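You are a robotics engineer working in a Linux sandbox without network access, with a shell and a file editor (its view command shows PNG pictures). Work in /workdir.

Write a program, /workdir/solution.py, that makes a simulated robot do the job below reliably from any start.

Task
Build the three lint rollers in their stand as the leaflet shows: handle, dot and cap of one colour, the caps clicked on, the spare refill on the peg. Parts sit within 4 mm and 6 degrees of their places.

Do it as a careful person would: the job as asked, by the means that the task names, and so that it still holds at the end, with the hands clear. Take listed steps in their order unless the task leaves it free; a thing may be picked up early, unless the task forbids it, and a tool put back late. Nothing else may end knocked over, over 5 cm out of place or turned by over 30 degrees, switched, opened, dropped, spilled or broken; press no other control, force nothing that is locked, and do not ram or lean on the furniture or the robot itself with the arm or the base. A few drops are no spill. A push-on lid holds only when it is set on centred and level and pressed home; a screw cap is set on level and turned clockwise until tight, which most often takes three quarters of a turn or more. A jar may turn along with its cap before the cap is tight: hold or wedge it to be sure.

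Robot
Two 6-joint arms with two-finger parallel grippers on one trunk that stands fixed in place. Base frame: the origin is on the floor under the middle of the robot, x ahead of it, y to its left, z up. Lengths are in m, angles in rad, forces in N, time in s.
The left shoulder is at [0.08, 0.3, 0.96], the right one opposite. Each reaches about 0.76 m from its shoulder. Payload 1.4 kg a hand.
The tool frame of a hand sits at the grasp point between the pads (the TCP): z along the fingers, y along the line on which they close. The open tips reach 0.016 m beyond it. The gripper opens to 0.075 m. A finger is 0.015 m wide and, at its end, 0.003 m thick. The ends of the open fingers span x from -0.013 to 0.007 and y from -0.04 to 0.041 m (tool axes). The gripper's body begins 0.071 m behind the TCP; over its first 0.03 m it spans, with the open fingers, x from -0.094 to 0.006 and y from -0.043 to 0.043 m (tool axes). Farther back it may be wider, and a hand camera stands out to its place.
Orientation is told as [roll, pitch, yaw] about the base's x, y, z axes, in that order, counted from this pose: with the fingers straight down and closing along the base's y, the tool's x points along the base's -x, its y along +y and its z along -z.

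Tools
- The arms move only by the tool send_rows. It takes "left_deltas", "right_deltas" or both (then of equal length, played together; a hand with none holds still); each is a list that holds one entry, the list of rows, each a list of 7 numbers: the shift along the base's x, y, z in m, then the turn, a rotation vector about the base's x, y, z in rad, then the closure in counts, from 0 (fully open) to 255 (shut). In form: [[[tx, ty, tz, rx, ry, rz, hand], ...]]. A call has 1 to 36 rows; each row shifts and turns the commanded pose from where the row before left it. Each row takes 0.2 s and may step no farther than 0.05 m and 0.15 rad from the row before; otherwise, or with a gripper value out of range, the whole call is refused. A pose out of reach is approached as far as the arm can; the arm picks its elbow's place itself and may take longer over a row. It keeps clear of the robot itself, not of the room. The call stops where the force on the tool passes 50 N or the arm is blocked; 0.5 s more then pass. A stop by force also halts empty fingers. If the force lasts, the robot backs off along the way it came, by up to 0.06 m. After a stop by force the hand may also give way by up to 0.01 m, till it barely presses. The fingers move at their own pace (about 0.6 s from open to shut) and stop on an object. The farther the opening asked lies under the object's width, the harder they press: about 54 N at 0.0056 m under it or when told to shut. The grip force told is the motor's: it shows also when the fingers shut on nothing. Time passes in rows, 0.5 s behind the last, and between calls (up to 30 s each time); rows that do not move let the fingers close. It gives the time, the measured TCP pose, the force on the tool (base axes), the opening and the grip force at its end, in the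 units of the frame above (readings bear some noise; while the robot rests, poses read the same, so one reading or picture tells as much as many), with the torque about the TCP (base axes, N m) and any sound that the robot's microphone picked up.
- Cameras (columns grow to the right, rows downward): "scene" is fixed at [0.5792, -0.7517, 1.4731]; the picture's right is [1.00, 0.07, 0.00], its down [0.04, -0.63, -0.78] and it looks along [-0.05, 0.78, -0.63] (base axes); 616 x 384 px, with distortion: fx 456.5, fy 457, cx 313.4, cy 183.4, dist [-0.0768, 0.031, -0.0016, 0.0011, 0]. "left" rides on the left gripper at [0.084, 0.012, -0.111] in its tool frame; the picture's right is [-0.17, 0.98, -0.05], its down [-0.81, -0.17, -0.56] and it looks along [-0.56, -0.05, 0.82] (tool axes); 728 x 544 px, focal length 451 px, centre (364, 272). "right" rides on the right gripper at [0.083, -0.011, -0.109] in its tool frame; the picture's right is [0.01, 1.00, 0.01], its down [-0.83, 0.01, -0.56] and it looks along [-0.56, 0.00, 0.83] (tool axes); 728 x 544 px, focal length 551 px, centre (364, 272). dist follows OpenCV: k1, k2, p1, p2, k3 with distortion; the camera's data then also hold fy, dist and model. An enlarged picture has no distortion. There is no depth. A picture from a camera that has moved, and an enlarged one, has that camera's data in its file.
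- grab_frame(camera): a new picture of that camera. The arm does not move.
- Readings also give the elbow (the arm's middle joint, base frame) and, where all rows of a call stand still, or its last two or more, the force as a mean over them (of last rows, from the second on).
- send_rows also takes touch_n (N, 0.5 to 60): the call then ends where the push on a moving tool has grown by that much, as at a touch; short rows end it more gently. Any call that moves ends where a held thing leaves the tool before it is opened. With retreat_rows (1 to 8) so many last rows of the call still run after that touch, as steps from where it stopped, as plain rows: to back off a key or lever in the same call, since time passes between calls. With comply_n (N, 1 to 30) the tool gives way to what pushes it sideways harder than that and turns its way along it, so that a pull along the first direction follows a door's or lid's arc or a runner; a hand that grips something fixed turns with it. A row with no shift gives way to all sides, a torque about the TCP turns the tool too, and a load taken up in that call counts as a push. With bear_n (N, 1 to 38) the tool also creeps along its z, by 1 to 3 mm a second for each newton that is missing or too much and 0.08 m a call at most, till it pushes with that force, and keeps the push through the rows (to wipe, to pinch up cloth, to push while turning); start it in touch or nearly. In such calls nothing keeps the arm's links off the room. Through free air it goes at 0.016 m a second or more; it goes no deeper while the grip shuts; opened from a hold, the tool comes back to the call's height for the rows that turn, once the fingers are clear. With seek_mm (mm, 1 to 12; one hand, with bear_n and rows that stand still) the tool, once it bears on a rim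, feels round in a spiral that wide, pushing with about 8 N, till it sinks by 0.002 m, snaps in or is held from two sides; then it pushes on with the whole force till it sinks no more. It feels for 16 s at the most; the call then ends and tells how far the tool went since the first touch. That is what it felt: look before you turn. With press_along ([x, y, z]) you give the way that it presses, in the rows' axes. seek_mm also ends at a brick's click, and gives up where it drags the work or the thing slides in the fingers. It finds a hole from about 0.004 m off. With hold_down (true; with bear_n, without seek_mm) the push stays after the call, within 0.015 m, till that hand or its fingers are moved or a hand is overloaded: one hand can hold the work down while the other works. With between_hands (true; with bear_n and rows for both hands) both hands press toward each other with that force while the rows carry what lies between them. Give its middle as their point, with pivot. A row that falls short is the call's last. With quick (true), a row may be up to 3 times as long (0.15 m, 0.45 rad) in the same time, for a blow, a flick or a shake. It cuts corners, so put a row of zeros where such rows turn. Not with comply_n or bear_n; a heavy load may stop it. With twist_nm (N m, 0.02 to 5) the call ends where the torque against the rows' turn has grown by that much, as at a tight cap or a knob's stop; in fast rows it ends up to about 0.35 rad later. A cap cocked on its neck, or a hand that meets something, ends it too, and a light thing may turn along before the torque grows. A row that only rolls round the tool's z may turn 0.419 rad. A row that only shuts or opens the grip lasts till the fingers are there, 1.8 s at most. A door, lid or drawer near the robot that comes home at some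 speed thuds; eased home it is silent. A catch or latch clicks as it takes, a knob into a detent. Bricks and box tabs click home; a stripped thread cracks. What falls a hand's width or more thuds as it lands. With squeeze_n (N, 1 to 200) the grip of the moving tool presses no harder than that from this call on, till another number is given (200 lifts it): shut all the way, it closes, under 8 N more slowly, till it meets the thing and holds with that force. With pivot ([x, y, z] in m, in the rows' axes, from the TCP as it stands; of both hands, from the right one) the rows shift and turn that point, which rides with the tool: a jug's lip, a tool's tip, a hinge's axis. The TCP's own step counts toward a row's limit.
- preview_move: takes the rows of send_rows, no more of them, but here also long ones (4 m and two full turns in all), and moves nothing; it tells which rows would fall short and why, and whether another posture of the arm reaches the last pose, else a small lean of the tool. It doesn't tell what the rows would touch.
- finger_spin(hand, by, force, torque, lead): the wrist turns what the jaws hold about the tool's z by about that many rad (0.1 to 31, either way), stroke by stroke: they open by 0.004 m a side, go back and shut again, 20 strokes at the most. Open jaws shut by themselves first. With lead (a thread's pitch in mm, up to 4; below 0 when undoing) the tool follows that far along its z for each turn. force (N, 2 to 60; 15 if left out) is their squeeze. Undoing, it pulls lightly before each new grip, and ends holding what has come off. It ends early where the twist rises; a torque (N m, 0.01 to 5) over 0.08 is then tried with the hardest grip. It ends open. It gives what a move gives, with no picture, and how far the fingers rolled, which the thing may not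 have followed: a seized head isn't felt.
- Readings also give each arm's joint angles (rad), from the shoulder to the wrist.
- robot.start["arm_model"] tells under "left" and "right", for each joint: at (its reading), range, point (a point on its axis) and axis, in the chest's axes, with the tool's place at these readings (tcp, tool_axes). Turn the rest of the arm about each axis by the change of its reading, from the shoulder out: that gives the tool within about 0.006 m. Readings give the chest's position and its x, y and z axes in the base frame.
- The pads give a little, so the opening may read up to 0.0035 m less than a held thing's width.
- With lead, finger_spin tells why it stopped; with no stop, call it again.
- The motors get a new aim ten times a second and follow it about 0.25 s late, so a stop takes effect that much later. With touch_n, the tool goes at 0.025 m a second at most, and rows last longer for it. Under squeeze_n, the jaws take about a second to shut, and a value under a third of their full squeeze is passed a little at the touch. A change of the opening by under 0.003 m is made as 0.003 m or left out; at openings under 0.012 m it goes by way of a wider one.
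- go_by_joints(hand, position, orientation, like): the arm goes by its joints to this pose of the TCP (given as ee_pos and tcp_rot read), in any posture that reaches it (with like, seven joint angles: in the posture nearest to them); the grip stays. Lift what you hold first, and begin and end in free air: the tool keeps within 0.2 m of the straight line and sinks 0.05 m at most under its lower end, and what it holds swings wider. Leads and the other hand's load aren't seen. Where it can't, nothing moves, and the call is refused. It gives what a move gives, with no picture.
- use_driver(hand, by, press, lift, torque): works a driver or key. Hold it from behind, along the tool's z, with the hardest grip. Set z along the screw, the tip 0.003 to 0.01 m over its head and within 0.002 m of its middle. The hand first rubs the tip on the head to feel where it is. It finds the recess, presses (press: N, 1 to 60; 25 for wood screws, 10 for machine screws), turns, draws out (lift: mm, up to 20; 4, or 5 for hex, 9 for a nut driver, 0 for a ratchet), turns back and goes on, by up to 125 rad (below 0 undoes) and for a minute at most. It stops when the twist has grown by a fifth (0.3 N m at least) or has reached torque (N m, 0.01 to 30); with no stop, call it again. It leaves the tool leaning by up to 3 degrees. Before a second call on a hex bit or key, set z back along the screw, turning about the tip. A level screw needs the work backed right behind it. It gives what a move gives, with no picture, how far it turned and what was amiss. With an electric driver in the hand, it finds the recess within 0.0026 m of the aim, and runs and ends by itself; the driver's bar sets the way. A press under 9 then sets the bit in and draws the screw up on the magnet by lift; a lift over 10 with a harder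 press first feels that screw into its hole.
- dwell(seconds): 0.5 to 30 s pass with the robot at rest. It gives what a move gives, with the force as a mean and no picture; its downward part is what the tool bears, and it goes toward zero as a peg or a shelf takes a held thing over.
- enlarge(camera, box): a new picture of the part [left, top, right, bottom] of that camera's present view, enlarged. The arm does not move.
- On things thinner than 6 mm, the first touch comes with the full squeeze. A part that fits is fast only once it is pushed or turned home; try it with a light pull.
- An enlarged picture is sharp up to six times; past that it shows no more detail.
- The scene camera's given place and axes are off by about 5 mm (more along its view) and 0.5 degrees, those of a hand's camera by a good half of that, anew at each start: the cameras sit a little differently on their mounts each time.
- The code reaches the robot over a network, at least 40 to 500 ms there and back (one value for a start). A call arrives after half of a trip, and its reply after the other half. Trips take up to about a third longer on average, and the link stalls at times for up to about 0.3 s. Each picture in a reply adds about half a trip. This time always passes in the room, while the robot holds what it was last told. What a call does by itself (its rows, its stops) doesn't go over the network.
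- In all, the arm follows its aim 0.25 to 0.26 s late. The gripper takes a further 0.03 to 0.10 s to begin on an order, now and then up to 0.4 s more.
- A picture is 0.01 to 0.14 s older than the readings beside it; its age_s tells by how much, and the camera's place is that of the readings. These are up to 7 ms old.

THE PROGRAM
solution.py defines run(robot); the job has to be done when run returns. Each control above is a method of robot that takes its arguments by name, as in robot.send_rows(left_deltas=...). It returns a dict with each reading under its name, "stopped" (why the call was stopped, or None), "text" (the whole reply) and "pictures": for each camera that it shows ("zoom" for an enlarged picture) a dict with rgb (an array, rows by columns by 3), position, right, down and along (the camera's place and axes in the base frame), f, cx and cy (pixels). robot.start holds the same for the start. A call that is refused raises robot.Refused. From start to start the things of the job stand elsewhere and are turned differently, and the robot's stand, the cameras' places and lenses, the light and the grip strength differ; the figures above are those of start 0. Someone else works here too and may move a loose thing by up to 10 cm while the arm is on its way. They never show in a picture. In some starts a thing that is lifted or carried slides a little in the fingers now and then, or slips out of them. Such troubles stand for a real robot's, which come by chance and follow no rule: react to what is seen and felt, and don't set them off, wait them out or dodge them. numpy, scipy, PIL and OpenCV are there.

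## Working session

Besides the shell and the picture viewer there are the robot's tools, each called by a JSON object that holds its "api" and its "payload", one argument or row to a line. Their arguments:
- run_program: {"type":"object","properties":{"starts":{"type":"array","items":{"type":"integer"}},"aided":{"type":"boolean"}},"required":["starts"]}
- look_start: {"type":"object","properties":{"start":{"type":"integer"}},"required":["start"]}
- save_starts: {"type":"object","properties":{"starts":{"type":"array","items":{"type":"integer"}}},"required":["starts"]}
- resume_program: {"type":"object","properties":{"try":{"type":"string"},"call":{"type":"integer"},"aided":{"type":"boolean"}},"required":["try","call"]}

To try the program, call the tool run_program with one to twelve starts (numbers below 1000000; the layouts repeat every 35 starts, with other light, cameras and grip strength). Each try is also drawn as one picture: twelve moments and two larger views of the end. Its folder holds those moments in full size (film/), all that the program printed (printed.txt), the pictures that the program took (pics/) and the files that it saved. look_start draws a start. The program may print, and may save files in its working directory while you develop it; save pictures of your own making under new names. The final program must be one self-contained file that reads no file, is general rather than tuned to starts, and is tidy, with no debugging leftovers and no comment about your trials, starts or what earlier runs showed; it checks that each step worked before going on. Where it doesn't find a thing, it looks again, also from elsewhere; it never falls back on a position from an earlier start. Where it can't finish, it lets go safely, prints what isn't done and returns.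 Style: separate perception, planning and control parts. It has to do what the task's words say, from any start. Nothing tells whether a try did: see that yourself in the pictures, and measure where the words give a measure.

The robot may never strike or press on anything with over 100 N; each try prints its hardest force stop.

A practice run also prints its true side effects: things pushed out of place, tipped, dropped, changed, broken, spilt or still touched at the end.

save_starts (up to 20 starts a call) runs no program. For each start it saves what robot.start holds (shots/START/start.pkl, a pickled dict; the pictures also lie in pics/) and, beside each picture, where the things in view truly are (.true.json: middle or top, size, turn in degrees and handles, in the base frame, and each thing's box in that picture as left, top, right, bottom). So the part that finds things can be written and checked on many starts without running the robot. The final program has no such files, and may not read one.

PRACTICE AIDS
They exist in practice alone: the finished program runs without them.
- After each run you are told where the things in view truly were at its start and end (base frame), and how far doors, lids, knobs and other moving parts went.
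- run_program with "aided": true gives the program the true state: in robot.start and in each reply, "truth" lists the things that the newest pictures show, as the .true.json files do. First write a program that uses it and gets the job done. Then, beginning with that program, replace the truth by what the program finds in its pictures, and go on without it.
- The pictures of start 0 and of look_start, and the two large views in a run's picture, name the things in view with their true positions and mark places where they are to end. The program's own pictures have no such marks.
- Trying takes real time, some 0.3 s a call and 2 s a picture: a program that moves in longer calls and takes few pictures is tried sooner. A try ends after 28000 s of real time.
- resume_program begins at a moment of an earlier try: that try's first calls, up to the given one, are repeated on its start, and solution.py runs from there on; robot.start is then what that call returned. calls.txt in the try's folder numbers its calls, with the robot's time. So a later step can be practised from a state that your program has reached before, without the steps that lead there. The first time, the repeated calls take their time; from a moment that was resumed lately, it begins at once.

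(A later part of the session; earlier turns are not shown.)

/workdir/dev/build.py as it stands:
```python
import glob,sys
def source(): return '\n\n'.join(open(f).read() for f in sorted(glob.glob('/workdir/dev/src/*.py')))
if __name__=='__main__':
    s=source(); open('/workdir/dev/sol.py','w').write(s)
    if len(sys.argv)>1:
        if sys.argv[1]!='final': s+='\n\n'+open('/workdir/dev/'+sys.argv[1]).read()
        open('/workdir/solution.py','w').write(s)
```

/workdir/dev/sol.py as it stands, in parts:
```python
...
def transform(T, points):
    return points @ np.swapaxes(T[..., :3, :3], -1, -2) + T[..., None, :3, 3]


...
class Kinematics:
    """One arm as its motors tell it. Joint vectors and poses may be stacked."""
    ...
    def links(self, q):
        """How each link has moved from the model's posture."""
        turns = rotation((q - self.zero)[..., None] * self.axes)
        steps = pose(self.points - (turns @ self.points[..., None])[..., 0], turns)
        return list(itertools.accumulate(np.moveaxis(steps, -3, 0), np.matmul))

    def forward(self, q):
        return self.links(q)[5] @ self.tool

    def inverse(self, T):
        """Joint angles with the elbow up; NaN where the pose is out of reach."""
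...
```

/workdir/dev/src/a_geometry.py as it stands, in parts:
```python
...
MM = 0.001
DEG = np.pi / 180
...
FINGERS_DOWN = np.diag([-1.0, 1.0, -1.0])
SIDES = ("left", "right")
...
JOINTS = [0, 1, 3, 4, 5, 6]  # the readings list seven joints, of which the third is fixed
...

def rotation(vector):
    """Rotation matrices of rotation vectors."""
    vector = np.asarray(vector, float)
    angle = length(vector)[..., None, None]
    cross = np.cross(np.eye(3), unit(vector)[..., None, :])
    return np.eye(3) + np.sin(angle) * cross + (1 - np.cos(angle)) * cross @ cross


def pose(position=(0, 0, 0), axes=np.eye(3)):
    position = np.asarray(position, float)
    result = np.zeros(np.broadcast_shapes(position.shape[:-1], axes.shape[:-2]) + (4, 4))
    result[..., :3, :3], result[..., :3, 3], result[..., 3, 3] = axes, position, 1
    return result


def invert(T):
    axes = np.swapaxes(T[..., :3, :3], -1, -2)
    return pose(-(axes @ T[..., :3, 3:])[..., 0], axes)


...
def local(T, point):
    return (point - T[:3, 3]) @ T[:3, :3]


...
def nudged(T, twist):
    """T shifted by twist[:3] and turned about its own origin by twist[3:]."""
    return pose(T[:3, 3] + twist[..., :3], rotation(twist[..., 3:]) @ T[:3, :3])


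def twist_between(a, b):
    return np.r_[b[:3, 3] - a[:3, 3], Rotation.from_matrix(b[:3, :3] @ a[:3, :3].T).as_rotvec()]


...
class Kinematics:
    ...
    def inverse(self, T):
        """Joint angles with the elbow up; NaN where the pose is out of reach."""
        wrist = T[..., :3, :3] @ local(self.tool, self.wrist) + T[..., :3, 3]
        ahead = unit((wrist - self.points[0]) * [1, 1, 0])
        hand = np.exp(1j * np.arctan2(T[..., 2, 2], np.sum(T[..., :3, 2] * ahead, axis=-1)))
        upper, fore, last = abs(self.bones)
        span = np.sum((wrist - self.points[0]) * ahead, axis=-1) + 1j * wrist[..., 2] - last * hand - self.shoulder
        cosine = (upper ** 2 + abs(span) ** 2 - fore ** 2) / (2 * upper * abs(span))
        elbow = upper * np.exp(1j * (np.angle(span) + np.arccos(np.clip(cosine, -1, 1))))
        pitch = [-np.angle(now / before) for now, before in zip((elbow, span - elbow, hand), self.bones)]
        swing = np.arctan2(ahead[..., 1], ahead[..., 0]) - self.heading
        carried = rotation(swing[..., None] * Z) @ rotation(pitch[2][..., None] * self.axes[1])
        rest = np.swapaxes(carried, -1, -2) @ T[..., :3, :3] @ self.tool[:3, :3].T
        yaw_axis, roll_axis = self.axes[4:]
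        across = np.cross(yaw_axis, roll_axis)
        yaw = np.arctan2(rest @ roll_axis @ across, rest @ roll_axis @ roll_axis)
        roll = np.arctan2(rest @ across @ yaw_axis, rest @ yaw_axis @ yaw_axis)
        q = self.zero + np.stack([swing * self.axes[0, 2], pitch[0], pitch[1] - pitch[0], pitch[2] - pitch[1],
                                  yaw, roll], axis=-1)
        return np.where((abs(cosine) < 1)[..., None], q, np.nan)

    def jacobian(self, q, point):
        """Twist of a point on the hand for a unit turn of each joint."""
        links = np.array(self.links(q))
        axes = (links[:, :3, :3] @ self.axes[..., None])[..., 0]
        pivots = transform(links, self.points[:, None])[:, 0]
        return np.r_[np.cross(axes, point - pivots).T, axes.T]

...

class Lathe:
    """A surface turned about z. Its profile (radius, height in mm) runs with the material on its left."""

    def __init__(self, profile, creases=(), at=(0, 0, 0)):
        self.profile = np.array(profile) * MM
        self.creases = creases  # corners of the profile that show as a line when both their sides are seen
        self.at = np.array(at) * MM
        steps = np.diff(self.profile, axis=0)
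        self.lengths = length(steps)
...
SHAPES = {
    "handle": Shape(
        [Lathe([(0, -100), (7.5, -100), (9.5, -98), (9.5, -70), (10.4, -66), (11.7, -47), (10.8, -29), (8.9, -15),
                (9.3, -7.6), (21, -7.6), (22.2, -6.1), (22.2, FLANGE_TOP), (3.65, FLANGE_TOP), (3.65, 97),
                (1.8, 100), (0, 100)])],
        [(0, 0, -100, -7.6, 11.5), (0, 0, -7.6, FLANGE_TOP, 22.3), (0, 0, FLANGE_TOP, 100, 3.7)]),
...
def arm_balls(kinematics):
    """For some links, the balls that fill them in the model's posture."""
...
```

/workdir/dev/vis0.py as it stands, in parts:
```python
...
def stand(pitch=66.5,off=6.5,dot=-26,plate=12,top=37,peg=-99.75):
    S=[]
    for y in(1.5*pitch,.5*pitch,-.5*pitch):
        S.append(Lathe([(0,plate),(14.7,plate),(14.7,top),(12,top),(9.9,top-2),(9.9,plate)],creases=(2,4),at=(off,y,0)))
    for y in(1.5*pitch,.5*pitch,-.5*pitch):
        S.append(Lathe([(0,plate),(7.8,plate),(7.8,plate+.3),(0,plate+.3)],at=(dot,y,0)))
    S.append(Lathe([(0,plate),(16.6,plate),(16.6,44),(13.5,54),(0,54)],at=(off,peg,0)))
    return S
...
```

View /tmp/top.png

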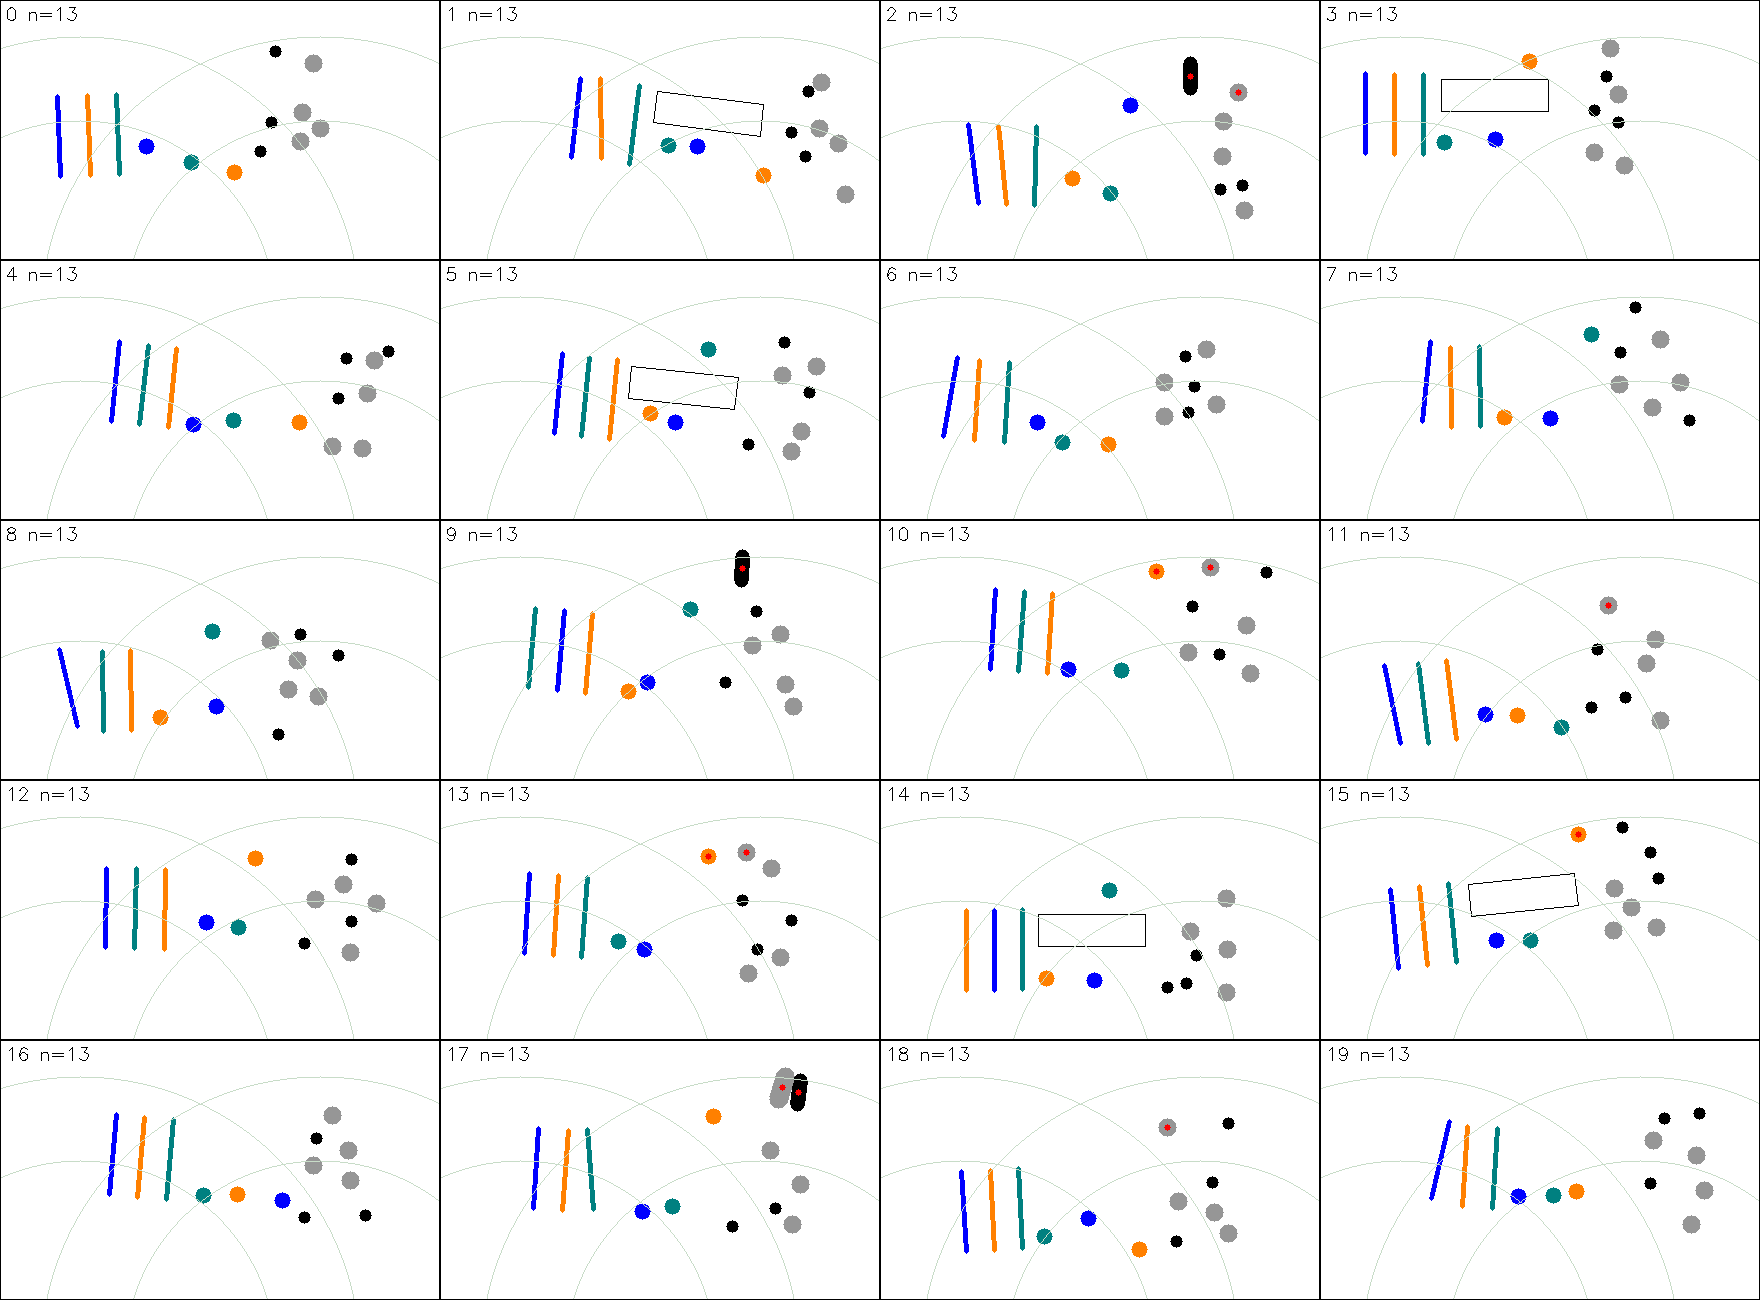

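```bash
cd /workdir && python3 dev/build.py && python3 - <<'EOF'
import sys,pickle; sys.path.insert(0,'dev')
from sol import *
np.set_printoptions(suppress=True,precision=4,linewidth=160)
st=pickle.load(open('shots/0/start.pkl','rb'))
print([k for k in st]); print({k:v for k,v in st['pictures']['left'].items() if k!='rgb'}); print({k:v for k,v in st['pictures']['scene'].items() if k!='rgb'})
k=Kinematics(st,'left'); print(k.low,k.high,k.zero,k.straight); print(k.points,k.axes)
rng=np.random.default_rng(0)
q=rng.uniform([-1,-.3,.4,-1.5,.1,-2],[1,1.5,2.2,1.5,3,2],(2000,6))
T=k.forward(q); e=abs(k.inverse(T)-q).max(1); w=transform(k.links(q)[4],k.wrist[None])[:,0]; ok=((w-k.points[0])[:,:2]*np.c_[np.cos(q[:,0]),np.sin(q[:,0])]).sum(1)>.05
print(np.nanpercentile(e[ok],[50,90,99,100]),np.isnan(e[ok]).sum())
for i in range(8):
    s=pickle.load(open(f'shots/{i}/start.pkl','rb')); print(i,s['left_ee_pos'],s['right_ee_pos'],s['chest position'],[ (round(s['pictures'][c]['f']),s['pictures'][c].get('dist')) for c in('left','right')], np.round(s['pictures']['scene']['position'],2))
EOF
cat dev/mot.py
```

```text
['stopped', 'text', 't', 'left_ee_pos', 'left_tcp_rot', 'left_ft_force', 'left_moment', 'left_gripper_width', 'left_grasp_force', 'left_joint angles', 'left_elbow', 'right_ee_pos', 'right_tcp_rot', 'right_ft_force', 'right_moment', 'right_gripper_width', 'right_grasp_force', 'right_joint angles', 'right_elbow', 'chest position', 'chest axes', 'pictures', 'arm_model']
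{'position': array([0.266 , 0.3114, 1.076 ]), 'right': array([0.1725, 0.984 , 0.0441]), 'down': array([ 0.8077, -0.1669,  0.5655]), 'along': array([ 0.5638, -0.0619, -0.8236]), 'f': 450.8, 'cx': 364.0, 'cy': 272.0, 'age_s': 0.05}
{'position': array([ 0.5792, -0.7517,  1.4731]), 'right': array([0.9977, 0.0675, 0.    ]), 'down': array([ 0.0424, -0.6273, -0.7776]), 'along': array([-0.0525,  0.7758, -0.6287]), 'f': 456.5, 'cx': 313.4, 'cy': 183.4, 'fy': 457.0, 'dist': array([-0.0768,  0.031 , -0.0016,  0.0011,  0.    ]), 'model': 'radial', 'age_s': 0.066}
[-2.5831 -1.5359  0.0349 -1.5359  0.0349 -2.0595] [3.0194 2.0595 3.0543 1.5359 3.1067 2.0595] [-0.0003  0.2328  1.6233  1.283   1.5624 -0.001 ] 0.24008701468869642
[[0.06   0.3001 0.919 ]
 [0.08   0.3001 0.9599]
 [0.1409 0.3001 1.2168]
 [0.3929 0.3002 1.2054]
 [0.4326 0.3002 1.1315]
 [0.3932 0.2999 1.0961]] [[ 0.      0.     -1.    ]
 [-0.0003  1.      0.    ]
 [-0.0003  1.      0.    ]
 [-0.0003  1.      0.    ]
 [ 1.      0.0003  0.0025]
 [-0.0025  0.0084  1.    ]]
[0.0005 0.0007 6.2835 6.284 ] 0
0 [0.3496, 0.2984, 0.9653] [0.293, -0.4161, 0.9627] [0.0, 0.0001, 0.9599] [(451, None), (551, None)] [ 0.58 -0.75  1.47]
1 [0.2701, 0.0488, 0.9644] [0.3351, -0.2082, 0.9885] [-0.0001, 0.0002, 0.96] [(447, None), (488, None)] [ 0.05 -0.86  1.37]
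2 [0.3031, 0.1391, 0.9596] [0.2643, -0.463, 0.9954] [-0.0, 0.0, 0.9601] [(552, None), (452, None)] [0.01 0.71 1.1 ]
3 [0.3655, 0.2427, 0.9636] [0.2943, -0.4103, 0.9648] [-0.0, -0.0001, 0.9599] [(531, None), (471, None)] [0.42 0.61 1.69]
4 [0.3077, 0.126, 0.9607] [0.2567, -0.4703, 0.9587] [0.0001, 0.0, 0.96] [(534, None), (540, None)] [0.33 0.71 1.86]
5 [0.3046, 0.1332, 0.9716] [0.3301, -0.216, 0.9714] [0.0001, 0.0001, 0.9601] [(496, None), (495, None)] [0.38 0.67 1.45]
6 [0.3357, 0.2108, 0.9679] [0.2894, -0.4261, 0.9663] [0.0002, 0.0001, 0.9599] [(520, None), (448, None)] [ 0.   -0.27  2.1 ]
7 [0.3091, 0.1232, 0.9659] [0.2636, -0.4649, 0.9626] [-0.0002, -0.0001, 0.96] [(547, None), (541, None)] [ 0.28 -0.67  1.6 ]
from kin import *
class Arm:
    def __init__(s,robot,side):
        s.robot=robot;s.side=side;s.kin=Kin(robot.start,side)
        s.p,s.R=read_pose(robot.start,side); s.grip=0; s.last=robot.start
    def rows(s,path,v=0.03,w=0.12):
        rows=[];p,R=s.p,s.R
        for p1,R1 in path:
            d=np.array(p1)-p; r=rotv(R1@R.T); n=max(1,int(np.ceil(max(np.linalg.norm(d)/v,np.linalg.norm(r)/w))))
            rows+=[[*(d/n),*(r/n),s.grip]]*n; p,R=np.array(p1),R1
        s.p,s.R=p,R
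        return rows
    def go(s,path,v=0.03,w=0.12,**k):
        rows=s.rows(path,v,w)
        for i in range(0,len(rows),36):
            s.last=s.robot.send_rows(**{s.side+'_deltas':[[[float(x) for x in r] for r in rows[i:i+36]]]},**k)
        return s.last
    @property
    def q(s): return np.array(s.last[s.side+'_joint angles'])[IDX]
```

```bash
cd /workdir && python3 - <<'EOF'
import re
p='dev/src/a_geometry.py'; s=open(p).read()
s=s.replace("""        return np.where((abs(cosine) < 1)[..., None], q, np.nan)
""","""        middle = (self.low + self.high) / 2
        return np.where((abs(cosine) < 1)[..., None], middle + wrapped(q - middle), np.nan)
""")
s=s.replace('''def rotation(vector):''','''def wrapped(angle):
    return (angle + np.pi) % (2 * np.pi) - np.pi


def rotation(vector):''')
open(p,'w').write(s)
EOF
cat > dev/src/b_estimate.py <<'EOF'
# ======================================================================================================
# Perception: what is known about the arms and the parts
# ======================================================================================================

def spread(shift, turn):
    """Standard deviations of a twist, given in mm and degrees."""
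    return np.r_[np.broadcast_to(shift, 3) * MM, np.broadcast_to(turn, 3) * DEG]


def twist_at(point, origin):
    """The matrix that tells a twist about the origin as a twist about the point."""
    matrix = np.eye(6)
    matrix[:3, 3:] = np.cross(np.eye(3), origin - point)
    return matrix


def camera_pose(picture):
    axes = np.array([picture["right"], picture["down"], picture["along"]]).T
    return pose(picture["position"], Rotation.from_matrix(axes).as_matrix())


class Arm:
    """An arm's readings and the errors that lie between them and its true pose."""
    MOUNT, OFFSET, SAG, BASE, PLAY = (slice(6 * k, 6 * k + 6) for k in range(5))
    PLAY_SPREAD = DEG * np.array([0.12, 0.06, 0.06, 0.08, 0.12, 0.1])
    SPREAD = np.r_[spread(2.5, 0.3), DEG * np.array([0.7, 0.7, 0.7, 3, 3, 3]),
                   DEG * np.array([0.001, 0.04, 0.06, 0.2, 0.3, 0.3]), spread((6, 6, 3), (0.4, 0.7, 0.3)), PLAY_SPREAD]

    def __init__(self, start, side, slots):
        self.side, self.slots = side, slots
        self.kinematics = Kinematics(start, side)
        self.links = arm_balls(self.kinematics)
        self.errors = np.zeros(len(self.SPREAD))
        self.errors[self.SAG] = DEG * np.array([0, 0.045, 0.045, 0.3, 0.4, 0.3])
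        self.read(start)
        self.bracket = invert(self.kinematics.forward(self.joints)) @ camera_pose(start["pictures"][side])

    def read(self, reply):
        """Takes the joint angles, refined by the tool's pose, which is told more finely."""
        q = np.array(reply[f"{self.side}_joint angles"])[JOINTS]
        told = pose(reply[f"{self.side}_ee_pos"],
                    Rotation.from_euler("xyz", reply[f"{self.side}_tcp_rot"]).as_matrix() @ FINGERS_DOWN)
        jacobian = self.kinematics.jacobian(q, told[:3, 3])
        gap = twist_between(self.kinematics.forward(q), told)
        self.joints = q + jacobian.T @ np.linalg.solve(jacobian @ jacobian.T + np.diag([1e-4] * 3 + [0.1] * 3), gap)
        self.opening = reply[f"{self.side}_gripper_width"]

    @property
    def mount(self):
        """The camera's pose in tool axes."""
        return nudged(self.bracket, self.errors[self.MOUNT])

    @property
    def base(self):
        foot = pose(self.kinematics.points[0])
        return nudged(foot, self.errors[self.BASE]) @ invert(foot)

    def bend(self, q):
        """True less read joint angles."""
        return self.errors[self.OFFSET] + self.errors[self.SAG] * self.kinematics.gravity(q) + self.errors[self.PLAY]

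    def tool(self, q=None):
        """The tool's true pose at these readings, or now."""
        q = self.joints if q is None else q
        return self.base @ self.kinematics.forward(q + self.bend(q))

    def solve(self, tool):
        """The readings at which the tool truly has this pose; NaN where it is out of reach."""
        q = self.kinematics.inverse(invert(self.base) @ tool)
        return q - self.bend(q - self.errors[self.OFFSET])

    def sensitivity(self, point):
        """Twist of a point on the hand for a unit change of each error."""
        joints = self.kinematics.jacobian(self.joints + self.bend(self.joints), local(self.base, point))
        return np.hstack([np.zeros((6, 6)), joints, joints * self.kinematics.gravity(self.joints),
                          twist_at(point, self.kinematics.points[0]), joints])


@dataclass(eq=False)
class Body:
    kind: str
    pose: np.ndarray  # in the frame of its carrier, if it has one
    slots: np.ndarray
    colour: str = None
    carrier: object = None  # the arm that holds it or the body that it sits on
    misses: int = 0  # pictures in a row that should have shown it and did not
    lost: bool = False

    @property
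    def shape(self):
        return SHAPES[self.kind]

    def __str__(self):
        return f"{self.colour} {self.kind}" if self.colour else self.kind


class World:
    """A Kalman filter over the kit's scale, the errors of cameras and arms, and the poses of all bodies."""

    def __init__(self, start):
        self.covariance = np.zeros((0, 0))
        self.scale, self.scale_slot = 1.0, self.allot([0.03])[0]
        self.scene_error, self.scene_slots = np.zeros(6), self.allot(spread(7, 0.5))
        self.scene_camera = camera_pose(start["pictures"]["scene"])
        self.arms = {side: Arm(start, side, self.allot(Arm.SPREAD)) for side in SIDES}
        self.bodies = []
        self.stand = None

    def allot(self, deviations):
        self.covariance = np.pad(self.covariance, (0, len(deviations)))
        slots = np.arange(len(self.covariance))[-len(deviations):]
        self.loosen(slots, deviations)
        return slots

    def loosen(self, slots, deviations):
        self.covariance[slots, slots] += np.square(deviations)

    def restate(self, slots, matrix):
        """Replaces these entries of the state by a linear map of the whole state."""
        self.covariance[slots] = matrix @ self.covariance
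        self.covariance[:, slots] = self.covariance @ matrix.T

    def add(self, kind, place, deviations, colour=None):
        self.bodies.append(Body(kind, place, self.allot(deviations), colour))
        return self.bodies[-1]

    def put(self, body, place, deviations, carrier=None):
        """Forgets where the body was and takes it to be at this place, in its carrier's frame."""
        body.pose, body.carrier, body.misses, body.lost = place, carrier, 0, False
        self.restate(body.slots, np.zeros((6, len(self.covariance))))
        self.loosen(body.slots, deviations)

    def hand_to(self, body, carrier):
        """From now on the body moves with this carrier, or with none."""
        place = self.place(body)
        frame, matrix = self.place(carrier), self.sensitivity(body, place[:3, 3])
        matrix -= self.sensitivity(carrier, place[:3, 3])
        self.restate(body.slots, np.kron(np.eye(2), frame[:3, :3].T) @ matrix)
        body.pose, body.carrier = invert(frame) @ place, carrier

    def read(self, reply):
        """Takes new readings. The play of a joint that has moved is no longer known."""
        for arm in self.arms.values():
            before = arm.joints
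            arm.read(reply)
            moved = abs(arm.joints - before)
            kept = np.exp(-np.maximum(moved + moved.max() / 3 - 0.001, 0) / 0.02)
            arm.errors[Arm.PLAY] *= kept
            slots = arm.slots[Arm.PLAY]
            self.restate(slots, kept[:, None] * np.eye(len(self.covariance))[slots])
            self.loosen(slots, np.sqrt(1 - kept ** 2) * Arm.PLAY_SPREAD)

    def present(self, kind=None):
        return [body for body in self.bodies if not body.lost and kind in (None, body.kind)]

    def carried(self, carrier, kind=None):
        return [body for body in self.present(kind) if body.carrier is carrier]

    def place(self, thing):
        """The pose of a body or of an arm's tool in the base frame."""
        if isinstance(thing, Body):
            return self.place(thing.carrier) @ thing.pose
        return thing.tool() if thing else np.eye(4)

    def on_stand(self, point):
        """Where a point of the stand (mm at nominal size) is."""
        return transform(self.stand.pose, np.atleast_2d(point) * MM * self.scale)[0]

    def camera(self, name):
        if name == "scene":
            return nudged(self.scene_camera, self.scene_error)
        return self.arms[name].tool() @ self.arms[name].mount

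    def sensitivity(self, thing, point):
        """Twist of a point on a body, hand or camera for a unit change of each entry of the state."""
        matrix = np.zeros((6, len(self.covariance)))
        if isinstance(thing, Arm):
            matrix[:, thing.slots] = thing.sensitivity(point)
        elif thing is not None:
            if isinstance(thing, Body):
                carrier, slots, place = thing.carrier, thing.slots, self.place(thing)
            else:
                carrier, place = self.arms.get(thing), self.camera(thing)
                slots = carrier.slots[Arm.MOUNT] if carrier else self.scene_slots
            matrix = self.sensitivity(carrier, point)
            matrix[:, slots] = twist_at(point, place[:3, 3]) @ np.kron(np.eye(2), self.place(carrier)[:3, :3])
        return matrix

    def doubt(self, a, b, point):
        """Covariance of the twist of one thing against another at a point."""
        matrix = self.sensitivity(a, point) - self.sensitivity(b, point)
        return matrix @ self.covariance @ matrix.T

    def update(self, matrix, information, pull):
        """Takes in a measurement with the log likelihood  pull z - z information z / 2  of  z = matrix state."""
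        shared = self.covariance @ matrix.T
        gain = shared @ np.linalg.inv(np.eye(len(pull)) + information @ matrix @ shared)
        self.covariance -= gain @ information @ shared.T
        self.covariance = (self.covariance + self.covariance.T) / 2
        change = gain @ pull
        self.scale += change[self.scale_slot]
        self.scene_error += change[self.scene_slots]
        for arm in self.arms.values():
            arm.errors += change[arm.slots]
        for body in self.bodies:
            body.pose = nudged(body.pose, change[body.slots])

    def assume(self, matrix, values, deviations):
        """Takes in that  matrix state = values."""
        information = np.diag(np.broadcast_to(deviations, len(values)) ** -2.0)
        self.update(matrix, information, information @ values)
EOF
python3 - <<'EOF'
p='/workdir/dev/src/a_geometry.py'; s=open(p).read()
a=s.index('    def jacobian(self, q, point):'); b=s.index('class Lathe:')
s=s[:a]+'''    def hinges(self, q):
        """The links' motions, and a point on each joint's axis with its direction."""
        links = np.stack(self.links(q), axis=-3)
        pivots = transform(links, self.points[:, None])[..., 0, :]
        return links, pivots, (links[..., :3, :3] @ self.axes[..., None])[..., 0]

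    def jacobian(self, q, point):
        """Twist of a point on the hand for a unit turn of each joint."""
        _, pivots, axes = self.hinges(q)
        return np.r_[np.cross(axes, point - pivots).T, axes.T]

    def gravity(self, q):
        """Rough torques of the arm's own weight on its joints."""
        links, pivots, axes = self.hinges(q)
        p = self.points
        centres = np.array([p[0], (p[1] + p[2]) / 2, (p[2] + p[3]) / 2, p[4], p[5], (p[5] + self.tool[:3, 3]) / 2])
        weights = 9.81 * np.triu(np.tile([0, 1.5, 1.0, 0.47, 0.4, 0.7], (6, 1)))
        levers = weights @ transform(links, centres[:, None])[..., 0, :] - weights.sum(axis=1)[:, None] * pivots
        return np.cross(levers, axes)[..., 2]


'''+s[b:]
open(p,'w').write(s)
EOF
ls runs/009_start0 runs/009_start0/film | head -70
```

```text
runs/009_start0:
c0.png
c1.png
calls.txt
film
film.png
out.txt
pics
printed.txt
solution.py
z00.png
z01.png
z02.png
z03.png
z04.png
z05.png
z06.png
z07.png
z08.png
z09.png
z10.png
z11.png
z12.png
z13.png
z14.png
z15.png
z16.png
z17.png
z18.png
z19.png
z20.png
z21.png
z22.png
z23.png
z24.png
z25.png
z26.png
z27.png
z28.png
z29.png
z30.png
z31.png
z32.png
z33.png
z34.png
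z35.png

runs/009_start0/film:
00_0s.png
01_23s.png
02_49s.png
03_66s.png
04_91s.png
05_116s.png
06_142s.png
07_170s.png
08_204s.png
09_232s.png
10_276s.png
11_327s.png
```

```bash
cd /workdir && tail -22 runs/009_start0/out.txt | cut -c1-200; grep -n "send_rows" runs/009_start0/calls.txt | tail -3 | cut -c1-300
```

```text
grip (0.0238, 53.8)
   see 25 teal end cap [0.444, 0.022, 0.751] tilt 0 [0.743, 0.759]
(array([0.4371, 0.0258, 0.9938]), [0.2, 0.1, -3.4], 0.0238, None, {})
   see 26 teal end cap [0.444, 0.022, 0.978] tilt 1 [0.97, 0.987]
[ 0.7169  2.9386 -2.6897]
   see 27 teal end cap [0.574, 0.062, 0.971] tilt 1 [0.963, 0.979]
2 [-2.3821  1.0047 -6.681 ] [0.3056 1.0945 0.2744] ([-1.0, 0.9, 0.0], 0.0238, None, {})
   see 28 teal end cap [0.572, 0.062, 0.962] tilt 1 [0.953, 0.97]
4 [-1.4943  0.1198 -7.8026] [0.1738 0.717  0.2538] ([-0.3, 1.6, 2.2], 0.0238, None, {})
   see 29 teal end cap [0.574, 0.06, 0.961] tilt 1 [0.953, 0.969]
8 [-1.8881  1.3207 -9.0864] [0.3689 0.938  0.3347] ([0.2, 0.2, 5.5], 0.0238, None, {})
   see 30 teal end cap [0.573, 0.06, 0.961] tilt 0 [0.953, 0.969]
12 [ -3.6763   1.1287 -11.1714] [0.6655 1.3636 0.3017] ([0.2, -0.6, 9.6], 0.0238, None, {})
   see 31 teal end cap [0.573, 0.06, 0.961] tilt 0 [0.953, 0.969]
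16 [ -5.9642   2.6289 -12.7294] [0.8821 2.0144 0.2275] ([2.1, -1.0, 13.5], 0.0238, None, {})
   see 32 teal end cap [0.571, 0.061, 0.96] tilt 0 [0.952, 0.968]
20 [ -7.2559   3.7481 -17.0037] [1.101  2.476  0.2306] ([1.0, -1.4, 15.8], 0.0238, None, {'heard': 'snap'})
   see 33 teal end cap [0.571, 0.061, 0.96] tilt 0 [0.952, 0.968]
26 [ -8.7399   2.478  -22.3019] [1.4294 2.9514 0.0822] ([-0.1, -0.4, 22.3], 0.0238, None, {})
   see 34 teal end cap [0.571, 0.062, 0.96] tilt 1 [0.951, 0.968]
open (0.0499, 0.2) (array([0.5622, 0.0659, 0.9768]), [-2.1, 0.3, -1.4], 0.0499, None, {})
   see 35 teal end cap [0.575, 0.06, 0.96] tilt 0 [0.952, 0.968]
126:126 323.6 s send_rows
127:127 325.4 s send_rows
128:128 326.6 s send_rows
```

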